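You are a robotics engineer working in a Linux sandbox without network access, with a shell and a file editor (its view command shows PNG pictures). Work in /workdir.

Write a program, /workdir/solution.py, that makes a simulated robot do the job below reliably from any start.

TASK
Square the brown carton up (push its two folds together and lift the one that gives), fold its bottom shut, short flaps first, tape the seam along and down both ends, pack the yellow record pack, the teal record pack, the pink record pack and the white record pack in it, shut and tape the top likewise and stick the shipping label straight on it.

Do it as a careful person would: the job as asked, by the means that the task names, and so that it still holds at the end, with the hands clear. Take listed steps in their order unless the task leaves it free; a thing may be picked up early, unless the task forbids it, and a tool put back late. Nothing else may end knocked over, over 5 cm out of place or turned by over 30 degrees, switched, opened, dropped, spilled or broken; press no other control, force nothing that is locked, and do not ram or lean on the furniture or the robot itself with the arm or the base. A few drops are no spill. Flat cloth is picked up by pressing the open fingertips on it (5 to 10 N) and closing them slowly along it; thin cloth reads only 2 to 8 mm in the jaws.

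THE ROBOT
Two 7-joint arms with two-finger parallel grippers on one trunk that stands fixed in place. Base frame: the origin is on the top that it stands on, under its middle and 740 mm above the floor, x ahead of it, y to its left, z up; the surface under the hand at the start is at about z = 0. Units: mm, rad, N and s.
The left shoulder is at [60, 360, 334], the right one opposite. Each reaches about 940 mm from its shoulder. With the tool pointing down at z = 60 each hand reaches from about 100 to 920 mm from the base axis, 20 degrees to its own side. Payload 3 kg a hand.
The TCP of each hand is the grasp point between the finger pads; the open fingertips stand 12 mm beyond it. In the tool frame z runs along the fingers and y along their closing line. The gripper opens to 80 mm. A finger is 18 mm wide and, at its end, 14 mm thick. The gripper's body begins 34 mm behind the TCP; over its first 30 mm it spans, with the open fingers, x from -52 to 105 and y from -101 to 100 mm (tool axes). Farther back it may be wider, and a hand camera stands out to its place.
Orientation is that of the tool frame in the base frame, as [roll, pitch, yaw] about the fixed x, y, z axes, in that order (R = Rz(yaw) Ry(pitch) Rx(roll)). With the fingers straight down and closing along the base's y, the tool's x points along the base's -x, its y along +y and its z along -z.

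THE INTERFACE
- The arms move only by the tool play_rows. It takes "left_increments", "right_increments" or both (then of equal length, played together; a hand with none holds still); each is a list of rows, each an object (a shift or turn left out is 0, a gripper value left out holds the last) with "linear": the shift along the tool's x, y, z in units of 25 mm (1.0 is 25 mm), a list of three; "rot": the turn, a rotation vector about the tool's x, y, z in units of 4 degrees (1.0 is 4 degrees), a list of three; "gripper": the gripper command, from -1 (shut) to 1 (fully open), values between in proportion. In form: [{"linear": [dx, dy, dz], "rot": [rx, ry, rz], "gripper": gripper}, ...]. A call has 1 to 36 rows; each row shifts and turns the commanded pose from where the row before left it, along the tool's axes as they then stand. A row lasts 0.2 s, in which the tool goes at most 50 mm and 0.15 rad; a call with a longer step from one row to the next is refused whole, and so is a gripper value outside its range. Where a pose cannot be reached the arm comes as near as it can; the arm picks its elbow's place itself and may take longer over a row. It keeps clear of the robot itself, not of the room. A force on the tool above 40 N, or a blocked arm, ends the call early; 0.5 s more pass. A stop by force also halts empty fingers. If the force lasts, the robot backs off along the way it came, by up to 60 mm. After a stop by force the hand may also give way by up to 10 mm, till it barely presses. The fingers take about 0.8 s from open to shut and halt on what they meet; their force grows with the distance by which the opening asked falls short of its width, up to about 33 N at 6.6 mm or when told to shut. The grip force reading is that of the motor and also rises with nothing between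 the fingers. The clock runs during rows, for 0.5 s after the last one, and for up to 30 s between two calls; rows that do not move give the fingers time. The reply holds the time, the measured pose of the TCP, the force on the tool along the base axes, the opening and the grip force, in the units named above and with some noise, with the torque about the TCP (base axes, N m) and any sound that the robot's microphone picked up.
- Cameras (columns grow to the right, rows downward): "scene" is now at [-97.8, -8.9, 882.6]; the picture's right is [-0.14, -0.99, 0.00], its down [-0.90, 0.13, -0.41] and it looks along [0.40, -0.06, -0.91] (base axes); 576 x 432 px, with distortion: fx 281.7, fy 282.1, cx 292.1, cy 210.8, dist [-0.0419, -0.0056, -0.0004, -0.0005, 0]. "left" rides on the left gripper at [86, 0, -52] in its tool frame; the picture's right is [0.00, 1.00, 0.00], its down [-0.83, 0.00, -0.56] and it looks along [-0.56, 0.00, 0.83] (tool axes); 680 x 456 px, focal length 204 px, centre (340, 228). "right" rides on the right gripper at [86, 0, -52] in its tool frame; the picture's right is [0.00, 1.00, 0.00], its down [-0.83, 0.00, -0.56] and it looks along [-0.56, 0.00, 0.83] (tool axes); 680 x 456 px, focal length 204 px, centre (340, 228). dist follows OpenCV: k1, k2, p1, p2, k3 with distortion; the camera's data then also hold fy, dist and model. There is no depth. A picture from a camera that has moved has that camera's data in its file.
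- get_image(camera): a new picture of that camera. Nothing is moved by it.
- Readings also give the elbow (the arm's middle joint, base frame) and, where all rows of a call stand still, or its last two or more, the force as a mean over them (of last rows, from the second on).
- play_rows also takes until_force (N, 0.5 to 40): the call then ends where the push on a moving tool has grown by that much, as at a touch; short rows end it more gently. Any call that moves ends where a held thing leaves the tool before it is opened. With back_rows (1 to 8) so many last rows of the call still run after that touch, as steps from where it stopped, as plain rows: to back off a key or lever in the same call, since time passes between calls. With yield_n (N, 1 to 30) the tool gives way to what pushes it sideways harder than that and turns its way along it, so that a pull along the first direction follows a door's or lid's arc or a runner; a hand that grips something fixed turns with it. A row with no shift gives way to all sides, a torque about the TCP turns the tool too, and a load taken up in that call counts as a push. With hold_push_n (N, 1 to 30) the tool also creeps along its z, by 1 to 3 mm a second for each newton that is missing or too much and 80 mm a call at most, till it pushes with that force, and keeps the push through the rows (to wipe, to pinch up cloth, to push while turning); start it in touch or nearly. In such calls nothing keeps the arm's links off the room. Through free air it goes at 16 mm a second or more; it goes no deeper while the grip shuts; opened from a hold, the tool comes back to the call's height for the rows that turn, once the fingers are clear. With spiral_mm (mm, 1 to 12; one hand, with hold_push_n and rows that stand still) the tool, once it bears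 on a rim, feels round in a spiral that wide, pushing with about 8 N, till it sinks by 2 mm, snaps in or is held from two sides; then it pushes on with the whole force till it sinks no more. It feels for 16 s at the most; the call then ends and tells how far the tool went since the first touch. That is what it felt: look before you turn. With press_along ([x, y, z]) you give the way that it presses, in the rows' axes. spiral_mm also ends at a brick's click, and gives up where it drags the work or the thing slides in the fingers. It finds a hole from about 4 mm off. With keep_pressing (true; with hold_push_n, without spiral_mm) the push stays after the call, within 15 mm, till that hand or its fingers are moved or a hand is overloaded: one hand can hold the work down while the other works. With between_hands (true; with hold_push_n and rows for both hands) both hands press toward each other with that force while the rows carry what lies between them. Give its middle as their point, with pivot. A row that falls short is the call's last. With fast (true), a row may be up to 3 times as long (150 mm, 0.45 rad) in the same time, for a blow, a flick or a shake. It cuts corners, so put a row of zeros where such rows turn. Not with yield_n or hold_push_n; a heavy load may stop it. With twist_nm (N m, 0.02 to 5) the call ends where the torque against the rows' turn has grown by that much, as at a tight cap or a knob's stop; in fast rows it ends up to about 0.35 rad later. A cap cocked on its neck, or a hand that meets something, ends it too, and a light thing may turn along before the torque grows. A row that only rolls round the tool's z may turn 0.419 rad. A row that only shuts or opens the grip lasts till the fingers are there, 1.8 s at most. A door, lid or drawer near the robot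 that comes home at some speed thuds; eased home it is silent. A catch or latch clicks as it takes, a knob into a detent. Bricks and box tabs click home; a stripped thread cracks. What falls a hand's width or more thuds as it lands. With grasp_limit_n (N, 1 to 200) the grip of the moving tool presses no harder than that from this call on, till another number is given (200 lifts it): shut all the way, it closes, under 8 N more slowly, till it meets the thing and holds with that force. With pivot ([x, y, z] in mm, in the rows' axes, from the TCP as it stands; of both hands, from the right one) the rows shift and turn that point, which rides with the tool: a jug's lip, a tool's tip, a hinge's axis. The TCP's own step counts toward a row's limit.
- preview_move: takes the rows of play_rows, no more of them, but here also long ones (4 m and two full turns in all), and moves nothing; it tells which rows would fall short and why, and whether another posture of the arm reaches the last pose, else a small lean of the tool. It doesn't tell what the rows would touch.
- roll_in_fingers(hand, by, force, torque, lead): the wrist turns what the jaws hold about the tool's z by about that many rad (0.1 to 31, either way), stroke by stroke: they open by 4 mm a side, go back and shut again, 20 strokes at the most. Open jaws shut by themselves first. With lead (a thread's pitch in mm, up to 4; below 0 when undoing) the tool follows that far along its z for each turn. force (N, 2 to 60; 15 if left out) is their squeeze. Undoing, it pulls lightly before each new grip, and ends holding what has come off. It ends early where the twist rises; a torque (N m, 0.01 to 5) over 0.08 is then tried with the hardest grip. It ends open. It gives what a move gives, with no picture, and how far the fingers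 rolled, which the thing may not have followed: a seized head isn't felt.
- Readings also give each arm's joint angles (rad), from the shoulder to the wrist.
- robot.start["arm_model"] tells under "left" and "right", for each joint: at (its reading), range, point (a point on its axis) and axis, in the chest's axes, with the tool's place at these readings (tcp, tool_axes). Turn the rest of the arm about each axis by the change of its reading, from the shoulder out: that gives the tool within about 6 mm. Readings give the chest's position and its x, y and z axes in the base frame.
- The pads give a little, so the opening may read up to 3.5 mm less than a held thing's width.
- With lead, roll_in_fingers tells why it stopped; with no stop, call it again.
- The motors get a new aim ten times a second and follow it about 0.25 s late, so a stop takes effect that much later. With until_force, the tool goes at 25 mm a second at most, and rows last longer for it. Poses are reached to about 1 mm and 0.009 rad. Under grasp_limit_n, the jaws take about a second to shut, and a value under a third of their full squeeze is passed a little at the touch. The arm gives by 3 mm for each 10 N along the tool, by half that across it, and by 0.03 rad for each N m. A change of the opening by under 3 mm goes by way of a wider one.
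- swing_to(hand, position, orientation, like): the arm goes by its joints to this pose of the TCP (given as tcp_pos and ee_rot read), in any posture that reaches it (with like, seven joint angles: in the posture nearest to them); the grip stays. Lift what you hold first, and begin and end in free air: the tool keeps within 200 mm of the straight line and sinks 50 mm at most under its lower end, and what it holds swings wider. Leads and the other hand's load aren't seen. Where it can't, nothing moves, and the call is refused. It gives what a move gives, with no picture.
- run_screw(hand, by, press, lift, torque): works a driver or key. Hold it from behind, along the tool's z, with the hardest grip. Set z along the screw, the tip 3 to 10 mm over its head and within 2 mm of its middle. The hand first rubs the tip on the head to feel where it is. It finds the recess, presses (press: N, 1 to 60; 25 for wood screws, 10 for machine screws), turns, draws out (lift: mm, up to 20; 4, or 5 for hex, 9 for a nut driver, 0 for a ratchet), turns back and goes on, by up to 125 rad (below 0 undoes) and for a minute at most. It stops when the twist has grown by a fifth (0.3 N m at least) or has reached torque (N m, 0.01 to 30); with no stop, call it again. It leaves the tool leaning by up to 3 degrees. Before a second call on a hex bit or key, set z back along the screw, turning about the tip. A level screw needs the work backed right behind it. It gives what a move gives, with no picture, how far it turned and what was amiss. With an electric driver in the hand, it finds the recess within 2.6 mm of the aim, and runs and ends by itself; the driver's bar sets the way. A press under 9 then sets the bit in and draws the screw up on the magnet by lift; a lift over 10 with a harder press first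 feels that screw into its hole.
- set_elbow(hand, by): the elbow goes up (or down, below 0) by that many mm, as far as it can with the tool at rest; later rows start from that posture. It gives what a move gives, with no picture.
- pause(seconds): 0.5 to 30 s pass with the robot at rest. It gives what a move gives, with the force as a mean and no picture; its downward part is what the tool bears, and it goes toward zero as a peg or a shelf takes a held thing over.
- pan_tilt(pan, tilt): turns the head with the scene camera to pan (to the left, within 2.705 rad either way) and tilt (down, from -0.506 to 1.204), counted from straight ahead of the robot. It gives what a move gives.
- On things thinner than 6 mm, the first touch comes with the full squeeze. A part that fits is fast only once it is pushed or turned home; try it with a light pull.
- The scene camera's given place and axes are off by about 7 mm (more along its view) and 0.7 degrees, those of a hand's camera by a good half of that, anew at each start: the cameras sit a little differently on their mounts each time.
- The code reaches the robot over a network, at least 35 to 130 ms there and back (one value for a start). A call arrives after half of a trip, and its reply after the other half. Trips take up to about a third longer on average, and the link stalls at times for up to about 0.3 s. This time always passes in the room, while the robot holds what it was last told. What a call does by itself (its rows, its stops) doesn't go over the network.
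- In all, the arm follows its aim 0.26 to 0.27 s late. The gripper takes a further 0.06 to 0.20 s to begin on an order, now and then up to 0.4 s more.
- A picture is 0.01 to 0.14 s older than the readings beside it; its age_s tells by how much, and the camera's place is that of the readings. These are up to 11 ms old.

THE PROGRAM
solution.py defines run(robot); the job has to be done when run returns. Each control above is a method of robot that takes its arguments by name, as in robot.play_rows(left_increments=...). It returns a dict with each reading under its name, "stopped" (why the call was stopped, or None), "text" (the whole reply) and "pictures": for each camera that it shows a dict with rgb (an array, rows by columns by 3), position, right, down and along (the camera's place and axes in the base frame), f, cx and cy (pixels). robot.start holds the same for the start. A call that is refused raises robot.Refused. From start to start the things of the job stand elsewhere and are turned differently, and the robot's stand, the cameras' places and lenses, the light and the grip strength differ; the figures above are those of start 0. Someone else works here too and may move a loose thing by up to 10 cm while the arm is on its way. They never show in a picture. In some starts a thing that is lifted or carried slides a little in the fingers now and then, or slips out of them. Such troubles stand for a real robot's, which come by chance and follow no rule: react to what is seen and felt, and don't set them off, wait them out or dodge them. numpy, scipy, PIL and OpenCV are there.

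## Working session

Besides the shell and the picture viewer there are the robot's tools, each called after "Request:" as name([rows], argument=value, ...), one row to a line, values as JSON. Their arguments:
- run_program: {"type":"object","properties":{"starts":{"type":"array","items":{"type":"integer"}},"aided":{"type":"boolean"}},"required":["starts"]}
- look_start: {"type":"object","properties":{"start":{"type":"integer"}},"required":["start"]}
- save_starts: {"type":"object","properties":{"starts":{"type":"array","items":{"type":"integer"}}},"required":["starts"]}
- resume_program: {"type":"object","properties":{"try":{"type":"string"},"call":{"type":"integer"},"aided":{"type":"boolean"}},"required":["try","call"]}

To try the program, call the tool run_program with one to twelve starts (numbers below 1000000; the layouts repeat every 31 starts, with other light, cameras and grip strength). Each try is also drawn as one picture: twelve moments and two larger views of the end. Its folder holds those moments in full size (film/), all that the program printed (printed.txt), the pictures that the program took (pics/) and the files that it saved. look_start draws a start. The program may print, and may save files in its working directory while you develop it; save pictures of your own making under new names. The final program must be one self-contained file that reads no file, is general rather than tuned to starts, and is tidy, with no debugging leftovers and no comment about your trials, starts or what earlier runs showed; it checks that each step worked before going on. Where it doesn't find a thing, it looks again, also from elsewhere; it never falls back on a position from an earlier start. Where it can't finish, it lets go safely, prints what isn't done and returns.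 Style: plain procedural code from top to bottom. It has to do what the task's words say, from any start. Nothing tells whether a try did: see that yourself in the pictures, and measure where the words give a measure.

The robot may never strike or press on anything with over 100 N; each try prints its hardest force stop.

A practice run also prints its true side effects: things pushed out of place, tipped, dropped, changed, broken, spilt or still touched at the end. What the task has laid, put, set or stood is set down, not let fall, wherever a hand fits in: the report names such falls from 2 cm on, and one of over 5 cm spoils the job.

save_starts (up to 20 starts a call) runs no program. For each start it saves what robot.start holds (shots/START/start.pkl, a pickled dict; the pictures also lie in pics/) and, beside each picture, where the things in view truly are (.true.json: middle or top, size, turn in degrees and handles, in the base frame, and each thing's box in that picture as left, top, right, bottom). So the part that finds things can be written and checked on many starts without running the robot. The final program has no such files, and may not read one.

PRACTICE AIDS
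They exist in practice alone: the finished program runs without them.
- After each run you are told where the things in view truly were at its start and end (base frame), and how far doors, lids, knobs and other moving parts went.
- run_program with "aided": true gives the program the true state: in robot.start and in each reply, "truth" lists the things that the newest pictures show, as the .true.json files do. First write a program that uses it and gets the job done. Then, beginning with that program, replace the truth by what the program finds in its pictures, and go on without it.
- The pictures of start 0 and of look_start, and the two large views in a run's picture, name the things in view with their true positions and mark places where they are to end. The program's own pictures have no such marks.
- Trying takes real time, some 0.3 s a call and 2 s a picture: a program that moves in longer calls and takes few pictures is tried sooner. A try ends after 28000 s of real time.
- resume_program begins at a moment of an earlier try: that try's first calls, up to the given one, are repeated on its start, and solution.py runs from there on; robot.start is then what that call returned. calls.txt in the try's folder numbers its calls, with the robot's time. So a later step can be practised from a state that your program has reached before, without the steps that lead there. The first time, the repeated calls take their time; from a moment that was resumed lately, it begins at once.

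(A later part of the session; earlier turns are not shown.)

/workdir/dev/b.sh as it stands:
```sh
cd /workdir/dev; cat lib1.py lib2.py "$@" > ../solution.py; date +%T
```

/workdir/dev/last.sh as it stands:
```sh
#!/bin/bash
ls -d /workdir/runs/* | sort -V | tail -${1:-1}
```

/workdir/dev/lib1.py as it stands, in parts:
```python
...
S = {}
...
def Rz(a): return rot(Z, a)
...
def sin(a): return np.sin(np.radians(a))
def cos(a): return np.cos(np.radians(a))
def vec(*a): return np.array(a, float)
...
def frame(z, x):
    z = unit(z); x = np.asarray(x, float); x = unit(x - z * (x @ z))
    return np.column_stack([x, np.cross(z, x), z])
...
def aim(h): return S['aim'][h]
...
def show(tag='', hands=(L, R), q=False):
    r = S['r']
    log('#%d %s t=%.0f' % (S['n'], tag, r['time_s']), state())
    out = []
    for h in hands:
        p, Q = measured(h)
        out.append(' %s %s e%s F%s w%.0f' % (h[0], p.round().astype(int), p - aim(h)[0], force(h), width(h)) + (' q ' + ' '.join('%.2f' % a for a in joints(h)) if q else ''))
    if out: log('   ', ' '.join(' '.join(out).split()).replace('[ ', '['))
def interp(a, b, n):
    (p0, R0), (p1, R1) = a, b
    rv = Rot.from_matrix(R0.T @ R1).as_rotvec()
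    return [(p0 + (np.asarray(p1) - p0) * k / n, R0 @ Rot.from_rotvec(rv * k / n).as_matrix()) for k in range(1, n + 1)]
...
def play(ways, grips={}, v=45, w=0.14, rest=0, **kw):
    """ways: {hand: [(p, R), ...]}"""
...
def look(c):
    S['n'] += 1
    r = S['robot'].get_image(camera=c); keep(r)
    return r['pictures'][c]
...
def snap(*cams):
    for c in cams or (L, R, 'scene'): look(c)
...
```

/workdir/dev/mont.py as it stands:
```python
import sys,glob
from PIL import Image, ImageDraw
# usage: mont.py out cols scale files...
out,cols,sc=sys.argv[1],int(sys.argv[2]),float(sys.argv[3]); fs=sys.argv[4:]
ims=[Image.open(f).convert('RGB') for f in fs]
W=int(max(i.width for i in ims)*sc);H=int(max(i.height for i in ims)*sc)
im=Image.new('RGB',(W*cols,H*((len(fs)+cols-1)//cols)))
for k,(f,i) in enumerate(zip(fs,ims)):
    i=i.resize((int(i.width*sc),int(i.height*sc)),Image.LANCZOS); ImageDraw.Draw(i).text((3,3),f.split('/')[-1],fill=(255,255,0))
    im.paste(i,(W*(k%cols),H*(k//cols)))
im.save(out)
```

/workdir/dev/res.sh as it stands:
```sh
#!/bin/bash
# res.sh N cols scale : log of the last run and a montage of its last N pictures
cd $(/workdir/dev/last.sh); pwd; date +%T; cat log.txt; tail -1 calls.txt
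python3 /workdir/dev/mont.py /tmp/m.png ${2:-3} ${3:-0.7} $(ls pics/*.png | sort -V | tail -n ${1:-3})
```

Request:
resume_program(try="012_start25", call=63, aided=true)

```text
start 25: the program ran to its end; ended at 130 s after 13 calls; force stops 0; side effects: none; picture: runs/013_start25/film.png
truly, at the start (base frame, mm): yellow record pack middle [139.0, 155.0, 92.0], turned -88.0 degrees; brown carton inside top [117.0, -90.0, 94.0], turned -90.0 degrees; teal record pack middle [219.0, 159.0, 92.0], turned -91.0 degrees; pink record pack middle [299.0, 155.0, 92.0], turned -90.0 degrees; white record pack middle [379.0, 159.0, 92.0], turned -92.0 degrees; shipping label middle [324.0, -470.0, 75.0], turned -90.0 degrees; leaflet middle [540.0, -180.0, 133.0], turned -90.0 degrees; brown carton back top flap middle [363.0, -270.0, 12.0], turned to 0.0 degrees (shut 90.0, open 0.0); brown carton front top flap middle [363.0, -90.0, 2.0], turned to 0.0 degrees (shut 90.0, open 0.0); brown carton left top flap middle [359.0, -75.0, 9.0], turned to 0.0 degrees (shut 90.0, open 0.0); label feeder middle [350.0, -470.0, 38.0], turned -90.0 degrees; brown carton back wall middle [214.0, -270.0, 12.0], turned to 178.0 degrees (shut 90.0, open 0.0)
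truly, at the end (base frame, mm): brown carton middle [234.0, 89.0, 2.0], turned -92.0 degrees; yellow record pack middle [503.0, 199.0, 92.0], turned 179.0 degrees; brown carton inside top [137.0, 92.0, 94.0], turned -92.0 degrees; teal record pack middle [500.0, 264.0, 92.0], turned 180.0 degrees; pink record pack middle [502.0, 323.0, 92.0], turned 0.0 degrees; shipping label middle [324.0, -470.0, 75.0], turned -90.0 degrees; brown carton left wall middle [235.0, 104.0, 9.0], turned to 2.0 degrees (shut 90.0, open 0.0); brown carton right wall middle [227.0, -106.0, 5.0], turned to 2.0 degrees (shut 90.0, open 0.0); brown carton back wall middle [228.0, -91.0, 12.0], turned to 178.0 degrees (shut 90.0, open 0.0); brown carton left top flap middle [380.0, 99.0, 9.0], turned to 0.1 degrees (shut 90.0, open 0.0); brown carton right top flap middle [372.0, -111.0, 5.0], turned to -0.0 degrees (shut 90.0, open 0.0); brown carton back top flap middle [377.0, -96.0, 12.0], turned to 0.0 degrees (shut 90.0, open 0.0); brown carton front top flap middle [383.0, 83.0, 2.0], turned to 0.1 degrees (shut 90.0, open 0.0); brown carton left bottom flap middle [90.0, 109.0, 9.0], turned to 0.0 degrees (shut 90.0, open 0.0); brown carton right bottom flap middle [83.0, -101.0, 5.0], turned to -0.0 degrees (shut 90.0, open 0.0); brown carton back bottom flap middle [79.0, -86.0, 12.0], turned to 0.0 degrees (shut 90.0, open 0.0)
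truly, parts that move: brown carton back top flap turns from 90 (shut) to 0 (open) degrees: 0 at the start, 0 to 0 on the way, 0 at the end; brown carton front top flap turns from 90 (shut) to 0 (open) degrees: 0 at the start, 0 to 0.1 on the way, 0.1 at the end; brown carton left top flap turns from 90 (shut) to 0 (open) degrees: 0 at the start, 0 to 0.1 on the way, 0.1 at the end; brown carton back wall turns from 90 (shut) to 0 (open) degrees: 178 at the start, 178 to 178 on the way, 178 at the end; brown carton right top flap turns from 90 (shut) to 0 (open) degrees: -0 at the start, -0 to -0 on the way, -0 at the end; brown carton right wall turns from 90 (shut) to 0 (open) degrees: 2 at the start, 2 to 2 on the way, 2 at the end; brown carton left wall turns from 90 (shut) to 0 (open) degrees: 2 at the start, 2 to 2 on the way, 2 at the end; brown carton right bottom flap turns from 90 (shut) to 0 (open) degrees: -0 at the start, -0 to -0 on the way, -0 at the end
```

```bash
/workdir/dev/res.sh
```

```text
/workdir/runs/013_start25
13:09:35
#1  t=116 carton [235  87   2] y-92 t0 bT=0 bw=178 fT=0 lB=0 lT=0 lw=2 rB=0 rT=0 rw=2
    l [295 211 15] e[0.8 0.8 -0.4] F[-0.3 0.5 -0.4] w80 r [279 -220 15] e[-0.5 -0.2 -0.8] F[0.3 -0.9 0.3] w80
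#2  t=119 carton [235  88   2] y-92 t0 bT=0 bw=178 fT=0 lB=0 lT=0 lw=2 rB=0 rT=0 rw=2
    l [294 198 15] e[-0.2 -0.1 -0.5] F[-0.4 1.3 0.1] w80 r [279 -207 16] e[-0.6 0. -0.4] F[0.4 -0.9 0.3] w80
#3  t=120 carton [235  88   2] y-92 t0 bT=0 bw=178 fT=0 lB=0 lT=0 lw=2 rB=0 rT=0 rw=2
    l [294 197 18] e[0.2 0.1 -0.8] F[-0.1 0.3 -0. ] w80 r [280 -206 18] e[-0.2 0.1 -1. ] F[0.2 -1.2 0.1] w80
#4  t=122 carton [235  88   2] y-92 t0 bT=0 bw=178 fT=0 lB=0 lT=0 lw=2 rB=0 rT=0 rw=2
    l [294 196 21] e[-0. 0. -0.8] F[0.1 0. -0.2] w80 r [280 -205 21] e[-0.1 0.3 -0.8] F[-0.2 -0.2 -0.1] w80
#5  t=123 carton [234  89   2] y-92 t0 bT=0 bw=178 fT=0 lB=0 lT=0 lw=2 rB=0 rT=0 rw=2
    l [294 196 24] e[-0. 0.7 -0.8] F[0.2 0. -0.1] w80 r [280 -204 24] e[-0.1 0.5 -0.7] F[0.1 -0.5 0.1] w80
#6  t=124 carton [234  89   2] y-92 t0 bT=0 bw=178 fT=0 lB=0 lT=0 lw=2 rB=0 rT=0 rw=2
    l [294 195 27] e[-0.1 0.6 -0.4] F[0.2 0.1 -0.1] w80 r [280 -203 28] e[-0.1 0.7 -0.3] F[0. 0.1 0.1] w80
#7  t=126 carton [234  89   2] y-92 t0 bT=0 bw=178 fT=0 lB=0 lT=0 lw=2 rB=0 rT=0 rw=2
    l [293 194 30] e[-0.4 0.6 -0.6] F[-0.1 0.1 0.2] w80 r [280 -203 31] e[-0.2 0.6 -0.3] F[-0.1 -0. 0.1] w80
#8  t=127 carton [234  89   2] y-92 t0 bT=0 bw=178 fT=0 lB=0 lT=0 lw=2 rB=0 rT=0 rw=2
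    l [294 194 33] e[0.6 1.1 -0.5] F[-0. -0. -0.2] w80 r [280 -202 33] e[-0.4 -0.1 -0.8] F[0. 0. 0.5] w80
#9  t=129 carton [234  89   2] y-92 t0 bT=0 bw=178 fT=0 lB=0 lT=0 lw=2 rB=0 rT=0 rw=2
    l [294 193 36] e[0.4 1. -0.1] F[0.2 -0.1 -0.1] w80 r [279 -202 36] e[-1.3 0.1 -0.9] F[-0.1 0.1 -0.2] w80
#10  t=130 carton [234  89   2] y-92 t0 bT=0 bw=178 fT=0 lB=0 lT=0 lw=2 rB=0 rT=0 rw=2
    l [294 192 39] e[0. 0.7 -0.2] F[0.2 -0.1 0.3] w80 r [279 -200 40] e[-1.3 0.4 -0.4] F[0.1 -0.1 -0. ] w80
76 130.4 s get_image
```

```bash
cd /workdir/dev && cat > e5.py <<'EOF'
def main(robot):
    t = S['truth']['brown carton']; u = Rz(t['yaw']) @ X; v = np.cross(Z, u); A = vec(*t['centre'][:2], 0) - 105 * u
    QL = frame(-Z - .3 * u, -u); QR = frame(-Z + .3 * u, u); off = 55 * v
    play({L: [(A - 20 * u + off + 15.5 * Z, QL)], R: [(A + 410 * u + off + 16 * Z, QR)]}, v=2)
    play({L: [(aim(L)[0] + 20 * u, QL)], R: [(aim(R)[0] - 20 * u, QR)]}, until_force=5, v=1.5); show()
    play({L: [(aim(L)[0] + 2.5 * u, QL)], R: [(aim(R)[0] - 2.5 * u, QR)]}, rest=3); show()
    tip = vec(-9, 0, 7)
    a0 = aim(L)[0] + QL @ tip; c0 = aim(R)[0] + QR @ tip
    def at(th):
        al = .46 * (th - 2); be = th - al
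        a = a0 + 210 * ((1 - cos(al)) * u + sin(al) * Z); c = c0 + 180 * ((cos(be) - 1) * u + (sin(be) - sin(2)) * Z)
        lean = -17 + th * .33
        Ql = frame(-Z * cos(lean) + u * sin(lean), -u); Qr = frame(-Z * cos(lean) - u * sin(lean), u)
        return (a - Ql @ tip, Ql), (c - Qr @ tip, Qr)
    last = 2
    for th in (8, 16, 30, 50, 70, 90, 110, 130, 120, 110, 100, 90, 80, 70):
        w = [at(x) for x in np.linspace(last, th, 8)[1:]]; last = th
        play({L: [a for a, b in w], R: [b for a, b in w]}, rest=3); show(th, q=th in (90, 130))
        if th in (90,): look('scene'); look(L)
    snap()
EOF
./b.sh e5.py
```

```text
13:09:49
```

Request:
resume_program(try="012_start25", call=63, aided=true)

```text
start 25: the program ran to its end; ended at 131 s after 10 calls; force stops 1, the hardest at 46 N; side effects: none; picture: runs/014_start25/film.png
truly, at the start (base frame, mm): yellow record pack middle [139.0, 155.0, 92.0], turned -88.0 degrees; brown carton inside top [117.0, -90.0, 94.0], turned -90.0 degrees; teal record pack middle [219.0, 159.0, 92.0], turned -91.0 degrees; pink record pack middle [299.0, 155.0, 92.0], turned -90.0 degrees; white record pack middle [379.0, 159.0, 92.0], turned -92.0 degrees; shipping label middle [324.0, -470.0, 75.0], turned -90.0 degrees; leaflet middle [540.0, -180.0, 133.0], turned -90.0 degrees; brown carton back top flap middle [363.0, -270.0, 12.0], turned to 0.0 degrees (shut 90.0, open 0.0); brown carton front top flap middle [363.0, -90.0, 2.0], turned to 0.0 degrees (shut 90.0, open 0.0); brown carton left top flap middle [359.0, -75.0, 9.0], turned to 0.0 degrees (shut 90.0, open 0.0); label feeder middle [350.0, -470.0, 38.0], turned -90.0 degrees; brown carton back wall middle [214.0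, -270.0, 12.0], turned to 178.0 degrees (shut 90.0, open 0.0)
truly, at the end (base frame, mm): brown carton middle [243.0, 89.0, 2.0], turned -92.0 degrees; yellow record pack middle [503.0, 200.0, 92.0], turned 179.0 degrees; brown carton inside top [146.0, 92.0, 94.0], turned -92.0 degrees; teal record pack middle [500.0, 264.0, 92.0], turned 180.0 degrees; pink record pack middle [502.0, 323.0, 92.0], turned 0.0 degrees; white record pack middle [500.0, 384.0, 92.0], turned 0.0 degrees; brown carton left wall middle [244.0, 104.0, 9.0], turned to 2.0 degrees (shut 90.0, open 0.0); brown carton right wall middle [236.0, -106.0, 5.0], turned to 2.0 degrees (shut 90.0, open 0.0); brown carton back wall middle [237.0, -91.0, 12.0], turned to 178.0 degrees (shut 90.0, open 0.0); brown carton right top flap middle [381.0, -112.0, 5.0], turned to -0.1 degrees (shut 90.0, open 0.0); brown carton left top flap middle [389.0, 98.0, 9.0], turned to -0.0 degrees (shut 90.0, open 0.0); brown carton back top flap middle [385.0, -97.0, 12.0], turned to 0.4 degrees (shut 90.0, open 0.0); brown carton front top flap middle [392.0, 83.0, 2.0], turned to 0.1 degrees (shut 90.0, open 0.0); brown carton left bottom flap middle [99.0, 109.0, 9.0], turned to -0.2 degrees (shut 90.0, open 0.0); brown carton right bottom flap middle [91.0, -101.0, 5.0], turned to 0.3 degrees (shut 90.0, open 0.0); brown carton back bottom flap middle [88.0, -86.0, 12.0], turned to -0.1 degrees (shut 90.0, open 0.0)
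truly, parts that move: brown carton back top flap turns from 90 (shut) to 0 (open) degrees: 0 at the start, 0 to 0.4 on the way, 0.4 at the end; brown carton front top flap turns from 90 (shut) to 0 (open) degrees: 0 at the start, 0 to 0.1 on the way, 0.1 at the end; brown carton left top flap turns from 90 (shut) to 0 (open) degrees: 0 at the start, 0 to 0.2 on the way, -0 at the end; brown carton back wall turns from 90 (shut) to 0 (open) degrees: 178 at the start, 178 to 178 on the way, 178 at the end; brown carton left wall turns from 90 (shut) to 0 (open) degrees: 2 at the start, 2 to 2 on the way, 2 at the end; brown carton right wall turns from 90 (shut) to 0 (open) degrees: 2 at the start, 2 to 2 on the way, 2 at the end; brown carton right top flap turns from 90 (shut) to 0 (open) degrees: -0 at the start, -0.1 to -0 on the way, -0.1 at the end; brown carton left bottom flap turns from 90 (shut) to 0 (open) degrees: 0 at the start, -0.2 to 0 on the way, -0.2 at the end
```

```bash
/workdir/dev/res.sh 7 4 .6
```

```text
/workdir/runs/014_start25
13:10:38
#2  t=119 carton [235  88   2] y-92 t0 bT=0 bw=178 fB=0 fT=0 lB=0 lT=0 lw=2 rB=0 rT=0 rw=2
    l [294 198 15] e[-0.2 -0.1 -0.5] F[-0.4 1.3 0.1] w80 r [279 -207 16] e[-0.6 0. -0.4] F[0.4 -0.9 0.3] w80
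#3  t=120 carton [235  88   2] y-92 t0 bT=0 bw=178 fB=0 fT=0 lB=0 lT=0 lw=2 rB=0 rT=0 rw=2
    l [294 198 15] e[-0. 2.4 -0.6] F[-0.8 6.3 1.3] w80 r [279 -207 16] e[-0.4 -2.1 -0.4] F[0.1 -8.2 2. ] w80
#4 8 t=123 carton [235  89   8] y-92 t2 bT=0 bw=178 fB=0 fT=0 lB=0 lT=0 lw=2 rB=0 rT=0 rw=2
    l [294 198 24] e[-0. 2.3 -0.8] F[0.2 5.6 -0.6] w80 r [279 -206 25] e[-0.8 -2. -0.7] F[-0.5 -5.6 -0.6] w80
#5 16 t=125 carton [236  89  17] y-92 t5 bT=0 bw=178 fB=0 fT=0 lB=0 lT=0 lw=2 rB=0 rT=0 rw=2
    l [294 198 37] e[0.3 3.6 -1.2] F[0.2 9.9 -0.6] w80 r [278 -205 38] e[-1.9 -2.2 -0.7] F[-0.2 -9.6 -0. ] w80
#6 30 t=128 carton [236  89  32] y-92 t9 bB=0 bT=0 bw=178 fT=0 lB=0 lT=0 lw=2 rB=0 rT=0 rw=2
    l [293 198 59] e[-0.7 6.3 -1.9] F[0.8 21.1 -0.8] w80 r [277 -205 60] e[-2.7 -6.8 -1.6] F[-0.8 -20.9 -0.1] w80
  #7 STOP stopped in row 6 (left hand): the force on the tool passed its limit at 46 N (the readings are from after the stop); the commanded pose is now the measured one
#7 stop t=131 carton [243  89   2] y-92 t0 bB=-0 bT=0 bw=178 fT=0 lB=-0 lT=0 lw=2 rB=0 rT=-0 rw=2
    l [291 198 80] e[0. 0. 0.] F[0.5 1.2 -0.8] w80 q 0.33 -0.08 0.29 3.04 -0.09 0.23 -0.83 r [278 -203 77] e[0. 0. 0.] F[0.5 0.2 0.3] w80 q 1.53 -0.14 -1.10 3.04 -0.73 0.28 -0.32
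ABORT stop
73 131.0 s get_image
```

View /tmp/m.png

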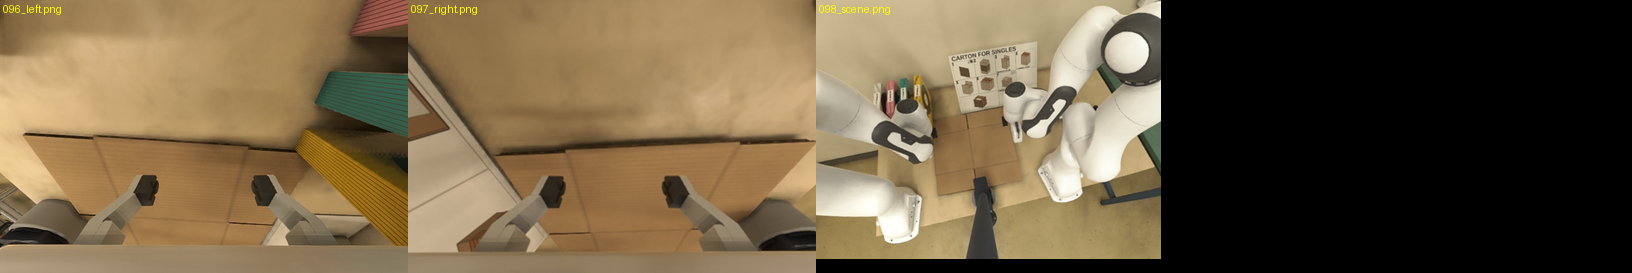

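```bash
cd /workdir/dev && cat > e5.py <<'EOF'
def main(robot):
    t = S['truth']['brown carton']; u = Rz(t['yaw']) @ X; v = np.cross(Z, u); A = vec(*t['centre'][:2], 0) - 105 * u
    def QQ(lean): return frame(-Z * cos(lean) + u * sin(lean), -u), frame(-Z * cos(lean) - u * sin(lean), u)
    QL, QR = QQ(3); off = 45 * v
    play({L: [(A - 20 * u + off + 15 * Z, QL)], R: [(A + 410 * u + off + 16 * Z, QR)]}, v=2, w=.05); show(q=True)
    play({L: [(aim(L)[0] + 20 * u, QL)], R: [(aim(R)[0] - 20 * u, QR)]}, until_force=5, v=1.5); show()
    play({L: [(aim(L)[0] + 4 * u, QL)], R: [(aim(R)[0] - 4 * u, QR)]}, rest=3); show()
    tip = vec(-9, 0, 9)
    a0 = aim(L)[0] + QL @ tip; c0 = aim(R)[0] + QR @ tip
    def at(th):
        al = np.interp(th, [0, 20, 90, 180], [0, 0, 42, 85]); be = th - al
        a = a0 + 210 * ((1 - cos(al)) * u + sin(al) * Z); c = c0 + 180 * ((cos(be) - 1) * u + (sin(be) - sin(2)) * Z)
        Ql, Qr = QQ(np.interp(th, [0, 70, 130], [3, 3, 25]))
        return (a - Ql @ tip, Ql), (c - Qr @ tip, Qr)
    last = 2
    for th in (5, 10, 16, 30, 50, 70, 90, 110, 130, 120, 110, 100, 90, 80, 70):
        w = [at(x) for x in np.linspace(last, th, 8)[1:]]; last = th
        play({L: [a for a, b in w], R: [b for a, b in w]}, rest=3); show(th, q=th in (90, 130))
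        if th in (90,): look('scene'); look(L)
    snap()
EOF
./b.sh e5.py
```

```text
13:11:15
```

Request:
resume_program(try="012_start25", call=63, aided=true)

```text
start 25: the program ran to its end; ended at 131 s after 10 calls; force stops 1, the hardest at 40 N; side effects: none; picture: runs/015_start25/film.png
truly, at the start (base frame, mm): yellow record pack middle [139.0, 155.0, 92.0], turned -88.0 degrees; brown carton inside top [117.0, -90.0, 94.0], turned -90.0 degrees; teal record pack middle [219.0, 159.0, 92.0], turned -91.0 degrees; pink record pack middle [299.0, 155.0, 92.0], turned -90.0 degrees; white record pack middle [379.0, 159.0, 92.0], turned -92.0 degrees; shipping label middle [324.0, -470.0, 75.0], turned -90.0 degrees; leaflet middle [540.0, -180.0, 133.0], turned -90.0 degrees; brown carton back top flap middle [363.0, -270.0, 12.0], turned to 0.0 degrees (shut 90.0, open 0.0); brown carton front top flap middle [363.0, -90.0, 2.0], turned to 0.0 degrees (shut 90.0, open 0.0); brown carton left top flap middle [359.0, -75.0, 9.0], turned to 0.0 degrees (shut 90.0, open 0.0); label feeder middle [350.0, -470.0, 38.0], turned -90.0 degrees; brown carton back wall middle [214.0, -270.0, 12.0], turned to 178.0 degrees (shut 90.0, open 0.0)
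truly, at the end (base frame, mm): brown carton middle [239.0, 90.0, 2.0], turned -92.0 degrees; yellow record pack middle [503.0, 201.0, 92.0], turned 178.0 degrees; brown carton inside top [141.0, 93.0, 94.0], turned -92.0 degrees; teal record pack middle [500.0, 264.0, 92.0], turned 180.0 degrees; pink record pack middle [502.0, 323.0, 92.0], turned 0.0 degrees; white record pack middle [500.0, 384.0, 92.0], turned 0.0 degrees; shipping label middle [324.0, -470.0, 75.0], turned -90.0 degrees; brown carton left wall middle [239.0, 105.0, 9.0], turned to 2.0 degrees (shut 90.0, open 0.0); brown carton right wall middle [233.0, -105.0, 5.0], turned to 2.0 degrees (shut 90.0, open 0.0); brown carton back wall middle [233.0, -90.0, 12.0], turned to 178.0 degrees (shut 90.0, open 0.0); brown carton left top flap middle [384.0, 101.0, 9.0], turned to 0.6 degrees (shut 90.0, open 0.0); brown carton front top flap middle [387.0, 86.0, 2.0], turned to -0.3 degrees (shut 90.0, open 0.0); brown carton right top flap middle [378.0, -109.0, 5.0], turned to -0.3 degrees (shut 90.0, open 0.0); brown carton back top flap middle [382.0, -94.0, 12.0], turned to 0.7 degrees (shut 90.0, open 0.0); brown carton left bottom flap middle [94.0, 110.0, 9.0], turned to -0.9 degrees (shut 90.0, open 0.0); brown carton right bottom flap middle [88.0, -101.0, 5.0], turned to 0.1 degrees (shut 90.0, open 0.0)
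truly, parts that move: brown carton back top flap turns from 90 (shut) to 0 (open) degrees: 0 at the start, 0 to 0.7 on the way, 0.7 at the end; brown carton front top flap turns from 90 (shut) to 0 (open) degrees: 0 at the start, -0.3 to 0.1 on the way, -0.3 at the end; brown carton left top flap turns from 90 (shut) to 0 (open) degrees: 0 at the start, -0.1 to 0.6 on the way, 0.6 at the end; brown carton back wall turns from 90 (shut) to 0 (open) degrees: 178 at the start, 178 to 178 on the way, 178 at the end; brown carton left wall turns from 90 (shut) to 0 (open) degrees: 2 at the start, 2 to 2 on the way, 2 at the end; brown carton right wall turns from 90 (shut) to 0 (open) degrees: 2 at the start, 2 to 2 on the way, 2 at the end; brown carton right top flap turns from 90 (shut) to 0 (open) degrees: -0 at the start, -0.3 to -0 on the way, -0.3 at the end; brown carton left bottom flap turns from 90 (shut) to 0 (open) degrees: 0 at the start, -0.9 to 0.4 on the way, -0.9 at the end
```

```bash
/workdir/dev/res.sh 7 4 .6
```

```text
/workdir/runs/015_start25
13:12:16
#1  t=116 carton [235  87   2] y-92 t0 bT=0 bw=178 fB=0 fT=0 lB=0 lT=0 lw=2 rB=0 rT=0 rw=2
    l [284 211 15] e[-0.1 0.6 0.3] F[0.1 -0.2 0.2] w80 q 0.26 0.37 -0.02 2.74 -1.97 -0.07 0.61 r [269 -219 16] e[0.1 0.6 0. ] F[-0.1 -0.6 0. ] w80 q 0.20 0.36 0.05 2.75 -2.17 -0.04 0.88
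#2  t=119 carton [235  87   2] y-92 t0 bB=0 bT=0 bw=178 fT=0 lB=0 lT=-0 lw=2 rB=0 rT=0 rw=2
    l [284 200 15] e[0.2 -0. -0.3] F[0. 0.1 -0.6] w80 r [270 -209 15] e[0.3 0.1 -0.9] F[-0.7 -1.3 -0.1] w80
#3  t=121 carton [234  87   2] y-92 t0 bB=0 bT=0 bw=178 fT=0 lB=0 lT=-0 lw=2 rB=0 rT=0 rw=2
    l [284 200 14] e[-0.2 3.7 -1.1] F[1.7 13.8 0.6] w80 r [270 -208 15] e[-0.2 -3.6 -0.9] F[-0.4 -14.1 -0.2] w80
#4 5 t=123 carton [234  87   4] y-92 t1 bB=0 bT=0 bw=178 fT=0 lB=0 lT=-0 lw=2 rB=0 rT=0 rw=2
    l [283 200 14] e[-0.4 3.6 -1.1] F[0.7 13.5 0.4] w80 r [270 -208 24] e[-0.2 -4. -1.8] F[-0.5 -14. -0.4] w80
#5 10 t=126 carton [234  88   8] y-92 t3 bT=0 bw=178 fB=0 fT=0 lB=0 lT=0 lw=2 rB=0 rT=0 rw=2
    l [283 201 14] e[-0.6 4.6 -1.2] F[0.4 17.1 0.7] w80 r [268 -206 39] e[-1.4 -4.1 -2.1] F[-0.6 -18.2 0.9] w80
#6 16 t=128 carton [235  89  13] y-92 t6 bT=0 bw=178 fB=-0 fT=0 lB=0 lT=0 lw=2 rB=-4 rT=0 rw=2
    l [284 201 14] e[0.5 5.2 -1. ] F[2. 19. 1.2] w80 r [271 -204 57] e[0.6 -6.1 -2.2] F[2.8 -20.2 -0.7] w80
  #7 STOP stopped in row 8 (right hand): the force on the tool passed its limit at 40 N (the readings are from after the stop); the commanded pose is now the measured one
#7 stop t=131 carton [239  90   2] y-92 t0 bT=1 bw=178 fB=1 fT=-0 lB=-1 lT=1 lw=2 rB=0 rT=-0 rw=2
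    l [285 203 34] e[0. 0. 0.] F[0.5 0.7 -0.9] w80 q 0.39 0.23 -0.10 2.91 -1.31 -0.04 -0.00 r [270 -201 77] e[0. 0. 0.] F[0.3 0.3 0.7] w80 q 1.44 0.27 -1.01 2.73 -2.30 -0.31 1.24
ABORT stop
73 131.0 s get_image
```

```bash
cd /workdir; ls dev; cat dev/lib1.py; cat dev/lib2.py; cat dev/e5.py
```

```text
b.sh
e1.py
e2.py
e3.py
e4.py
e5.py
kin.py
last.sh
lib0.py
lib1.py
lib2.py
model.py
mont.py
res.sh
vis.py
import json, pickle
import numpy as np
import cv2
from scipy.spatial.transform import Rotation as Rot
np.set_printoptions(precision=1, suppress=True, linewidth=200)
L, R = 'left', 'right'
X, Y, Z = np.eye(3)
S = {}
def log(*a):
    with open('log.txt', 'a') as f: print(*a, file=f)
def unit(v):
    v = np.asarray(v, float); return v / np.linalg.norm(v)
def rot(axis, deg): return Rot.from_rotvec(unit(axis) * np.radians(deg)).as_matrix()
def Rz(a): return rot(Z, a)
def Ry(a): return rot(Y, a)
def Rx(a): return rot(X, a)
def sin(a): return np.sin(np.radians(a))
def cos(a): return np.cos(np.radians(a))
def vec(*a): return np.array(a, float)
DOWN = np.diag([-1., 1., -1.])
def frame(z, x):
    z = unit(z); x = np.asarray(x, float); x = unit(x - z * (x @ z))
    return np.column_stack([x, np.cross(z, x), z])
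def measured(h):
    r = S['r']
    return np.array(r[h + '_tcp_pos'], float), Rot.from_euler('xyz', r[h + '_ee_rot']).as_matrix()
def init(robot):
    S['robot'] = robot; S['n'] = 0; S['r'] = robot.start; S['truth'] = {}
    if 'time_s' not in robot.start: note(robot.pause(seconds=0.5))
    S['aim'] = {h: measured(h) for h in (L, R)}
    keep(robot.start)
def keep(r):
    S['fresh'] = {t['name']: t for t in r.get('truth', [])}
    S['truth'].update(S['fresh'])
def note(r):
    S['r'] = r; S['n'] += 1; keep(r)
    return r
def aim(h): return S['aim'][h]
def force(h): return np.array(S['r'].get(h + '_mean force', S['r'][h + '_ft_force']))
def width(h): return S['r'][h + '_width']
def joints(h): return np.array(S['r'][h + '_joint angles'])
def state():
    out = []
    for n, t in sorted(S['fresh'].items()):
        if n == 'brown carton' or ('gun' in n and S.get('gun')): out.append('%s %s y%d t%d' % (n.split()[-1], np.array(t['centre'], int), t['yaw'], t['tilt']))
        elif 'carton' in n and 'now' in t: out.append('%s=%.0f' % (''.join(w[0] for w in n.split()[2:]).replace('tf','T').replace('bf','B'), t['now'] + 0.))
    return ' '.join(out)
def show(tag='', hands=(L, R), q=False):
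    r = S['r']
    log('#%d %s t=%.0f' % (S['n'], tag, r['time_s']), state())
    out = []
    for h in hands:
        p, Q = measured(h)
        out.append(' %s %s e%s F%s w%.0f' % (h[0], p.round().astype(int), p - aim(h)[0], force(h), width(h)) + (' q ' + ' '.join('%.2f' % a for a in joints(h)) if q else ''))
    if out: log('   ', ' '.join(' '.join(out).split()).replace('[ ', '['))
def interp(a, b, n):
    (p0, R0), (p1, R1) = a, b
    rv = Rot.from_matrix(R0.T @ R1).as_rotvec()
    return [(p0 + (np.asarray(p1) - p0) * k / n, R0 @ Rot.from_rotvec(rv * k / n).as_matrix()) for k in range(1, n + 1)]
def steps(a, b, v, w):
    return max(1, int(np.ceil(max(np.linalg.norm(np.asarray(b[0]) - a[0]) / v, Rot.from_matrix(a[1].T @ b[1]).magnitude() / w) - 1e-6)))
def to_rows(start, path, grip=None):
    rows = []; p0, R0 = start
    for p, Q in path:
        row = {'linear': (R0.T @ (p - p0) / 25).tolist(), 'rot': (np.degrees(Rot.from_matrix(R0.T @ Q).as_rotvec()) / 4).tolist()}
        if grip is not None: row['gripper'] = grip / 40 - 1
        rows.append(row); p0, R0 = p, Q
    return rows
def play(ways, grips={}, v=45, w=0.14, rest=0, **kw):
    """ways: {hand: [(p, R), ...]}"""
    paths = {h: [aim(h)] for h in ways}
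    for k in range(len(next(iter(ways.values())))):
        n = max(steps(paths[h][-1], ways[h][k], v, w) for h in ways)
        for h in ways: paths[h] += interp(paths[h][-1], ways[h][k], n)
    for h in ways: paths[h] += [paths[h][-1]] * rest
    N = len(paths[h])
    for i in range(1, N, 36):
        args = {h + '_increments': to_rows(aim(h), paths[h][i:i + 36], grips.get(h)) for h in ways}
        r = note(S['robot'].play_rows(**args, **kw))
        extra = [k for k in r if k not in KNOWN and 'allow' not in k and not k.startswith('stopped')]
        if extra: log('  #%d' % S['n'], {k: r[k] for k in extra})
        for h in ways: S['aim'][h] = paths[h][min(i + 35, N - 1)]
        if r['stopped']:
            if "row's line" in r['stopped']:
                for h in ways:
                    fine = [f for a, b in zip(paths[h][i - 1:i + 35], paths[h][i:i + 36]) for f in interp(a, b, steps(a, b, .2, .01))]
                    S['aim'][h] = fine[np.argmin(np.linalg.norm(np.array([f[0] for f in fine]) - measured(h)[0], axis=1))]
            else:
                log('  #%d STOP' % S['n'], r['stopped'])
                for h in ways: S['aim'][h] = measured(h)
                if S.get('strict', True): show('stop', q=True); snap(); raise RuntimeError('stop')
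            return False
        if any('out of reach' in k for k in r):
            for h in ways: S['aim'][h] = measured(h)
            show('SHORT', q=True); snap()
            raise RuntimeError('short')
        if 'hold_push_n' in kw or 'yield_n' in kw:
            for h in ways: S['aim'][h] = (measured(h)[0], aim(h)[1])
    return True
KNOWN = ['stops so far', 'stopped', 'text', 'time_s', 'chest position', 'chest axes', 'head pan, tilt', 'truth', 'pictures'] + [h + k for h in (L, R) for k in ('_tcp_pos', '_ee_rot', '_ft_force', '_wrist_torque', '_width', '_grasp_force', '_joint angles', '_elbow', '_mean force')]
def go(h, p=None, Q=None, grip=None, **kw):
    a = aim(h)
    return play({h: [(a[0] if p is None else np.asarray(p, float), a[1] if Q is None else Q)]}, {h: grip}, **kw)
def shift(h, d, **kw): return go(h, aim(h)[0] + np.asarray(d, float), **kw)
def swing(h, p, Q, like=None):
    kw = {} if like is None else {'like': [float(a) for a in like]}
    r = note(S['robot'].swing_to(hand=h, position=[float(a) for a in p], orientation=Rot.from_matrix(Q).as_euler('xyz').tolist(), **kw))
    S['aim'][h] = (np.asarray(p, float), Q)
    if r['stopped']: log('  swing STOP', r['stopped']); S['aim'][h] = measured(h)
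def pause(s): note(S['robot'].pause(seconds=s))
def look(c):
    S['n'] += 1
    r = S['robot'].get_image(camera=c); keep(r)
    return r['pictures'][c]
def cam_pose(eye, target, up):
    al = unit(np.asarray(target, float) - eye); dn = -np.asarray(up, float); dn = unit(dn - al * (dn @ al))
    x = -0.826 * dn - 0.563 * al; z = -0.563 * dn + 0.826 * al
    Q = frame(z, x)
    return np.asarray(eye, float) - Q @ np.array([86, 0, -52.]), Q
def true_flat():
    t = S['truth']['brown carton inside']; u = Rz(t['yaw']) @ X; v = np.cross(Z, u)
    return vec(*t['top'][:2], 0) + 96.5 * v - 105 * u, u, v
def snap(*cams):
    for c in cams or (L, R, 'scene'): look(c)
def settle(*hands):
    want = {h: [aim(h)] for h in hands}
    for h in hands: S['aim'][h] = measured(h)
    play(want)
def run(robot):
    init(robot)
    try: main(robot)
    except RuntimeError as e: log('ABORT', e)
LO = np.array([-2.862,-1.728,-2.862,0.105,-2.862,-0.576,-3.648]); HI = np.array([2.862,1.728,2.862,3.037,2.862,3.124,2.077])
SH = {L: vec(60,360,334), R: vec(60,-360,334)}; SG = {L: -1, R: 1}
def rz(a):
    a=np.asarray(a,float);c,s=np.cos(a),np.sin(a);o=np.zeros_like(a);return np.stack([c,-s,o,s,c,o,o,o,o+1],-1).reshape(a.shape+(3,3))
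def ry(a):
    a=np.asarray(a,float);c,s=np.cos(a),np.sin(a);o=np.zeros_like(a);return np.stack([c,o,s,o,o+1,o,-s,o,c],-1).reshape(a.shape+(3,3))
def fk(h,q):
    g=SG[h]; R1=rz(g*q[0]); R2=R1@ry(q[1]); R3=R2@rz(g*q[2]); R4=R3@ry(q[3]); R5=R4@rz(g*q[4]); R6=R5@ry(q[5]); R7=R6@rz(g*q[6])
    E=SH[h]+R3@vec(82.5,0,316); W=E+R4@vec(-82.5,0,384); p=W+R6@vec(-88,0,207)
    return p,R7,dict(R1=R1,R2=R2,R3=R3,R4=R4,R5=R5,R6=R6,E=E,W=W)
def wrap(a): return (a+np.pi)%(2*np.pi)-np.pi
def ik(h,p,Q,n=115,margin=0.):
    g=SG[h]; q7=np.linspace(LO[6],HI[6],n); R6=Q@rz(-g*q7); W=p-R6@vec(-88,0,207)
    d=np.einsum('nji,nj->ni',R6,SH[h]-W); D2=(d**2).sum(1); l1=np.hypot(82.5,316); l2=np.hypot(82.5,384)
    out=[]
    with np.errstate(invalid='ignore'):
        q4=np.arccos((D2-l1*l1-l2*l2)/(2*l1*l2))+np.arctan2(82.5,316)+np.arctan2(82.5,384)
        d4=vec(82.5,0,-384)-ry(-q4)@vec(82.5,0,316)
        for s in (1,-1):
            q6=wrap(-np.arctan2(d[:,0],d[:,2])+s*np.arccos(d4[:,2]/np.hypot(d[:,0],d[:,2]))-1.3)+1.3
            e=np.einsum('nij,nj->ni',ry(q6),d); q5=wrap(np.arctan2(0,d4[:,0])-np.arctan2(e[:,1],e[:,0]))
            R3=R6@ry(-q6)@rz(-q5)@ry(-q4)
            for t in (1,-1):
                q2=t*np.arccos(np.clip(R3[:,2,2],-1,1)); q1=np.arctan2(t*R3[:,1,2],t*R3[:,0,2]); q3=np.arctan2(t*R3[:,2,1],-t*R3[:,2,0])
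                out.append(np.stack([g*q1,q2,g*q3,q4,g*q5,q6,q7],1))
    q=np.vstack(out); return q[((q>=LO+margin)&(q<=HI-margin)).all(1)]
def posture(h, p, Q, out=0.):
    qs = ik(h, np.asarray(p, float), Q, margin=.03)
    cost = [-(fk(h, q)[2]['E'] - SH[h]) @ vec(0, -SG[h] * sin(out), cos(out)) + 15 * (abs(q[0]) + abs(q[2]) + abs(q[4])) for q in qs]
    return qs[np.argmin(cost)]
def hop(h, p, Q, out=0.): swing(h, p, Q, posture(h, p, Q, out))
def main(robot):
    t = S['truth']['brown carton']; u = Rz(t['yaw']) @ X; v = np.cross(Z, u); A = vec(*t['centre'][:2], 0) - 105 * u
    def QQ(lean): return frame(-Z * cos(lean) + u * sin(lean), -u), frame(-Z * cos(lean) - u * sin(lean), u)
    QL, QR = QQ(3); off = 45 * v
    play({L: [(A - 20 * u + off + 15 * Z, QL)], R: [(A + 410 * u + off + 16 * Z, QR)]}, v=2, w=.05); show(q=True)
    play({L: [(aim(L)[0] + 20 * u, QL)], R: [(aim(R)[0] - 20 * u, QR)]}, until_force=5, v=1.5); show()
    play({L: [(aim(L)[0] + 4 * u, QL)], R: [(aim(R)[0] - 4 * u, QR)]}, rest=3); show()
    tip = vec(-9, 0, 9)
    a0 = aim(L)[0] + QL @ tip; c0 = aim(R)[0] + QR @ tip
    def at(th):
        al = np.interp(th, [0, 20, 90, 180], [0, 0, 42, 85]); be = th - al
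        a = a0 + 210 * ((1 - cos(al)) * u + sin(al) * Z); c = c0 + 180 * ((cos(be) - 1) * u + (sin(be) - sin(2)) * Z)
        Ql, Qr = QQ(np.interp(th, [0, 70, 130], [3, 3, 25]))
        return (a - Ql @ tip, Ql), (c - Qr @ tip, Qr)
    last = 2
    for th in (5, 10, 16, 30, 50, 70, 90, 110, 130, 120, 110, 100, 90, 80, 70):
        w = [at(x) for x in np.linspace(last, th, 8)[1:]]; last = th
        play({L: [a for a, b in w], R: [b for a, b in w]}, rest=3); show(th, q=th in (90, 130))
        if th in (90,): look('scene'); look(L)
    snap()
```

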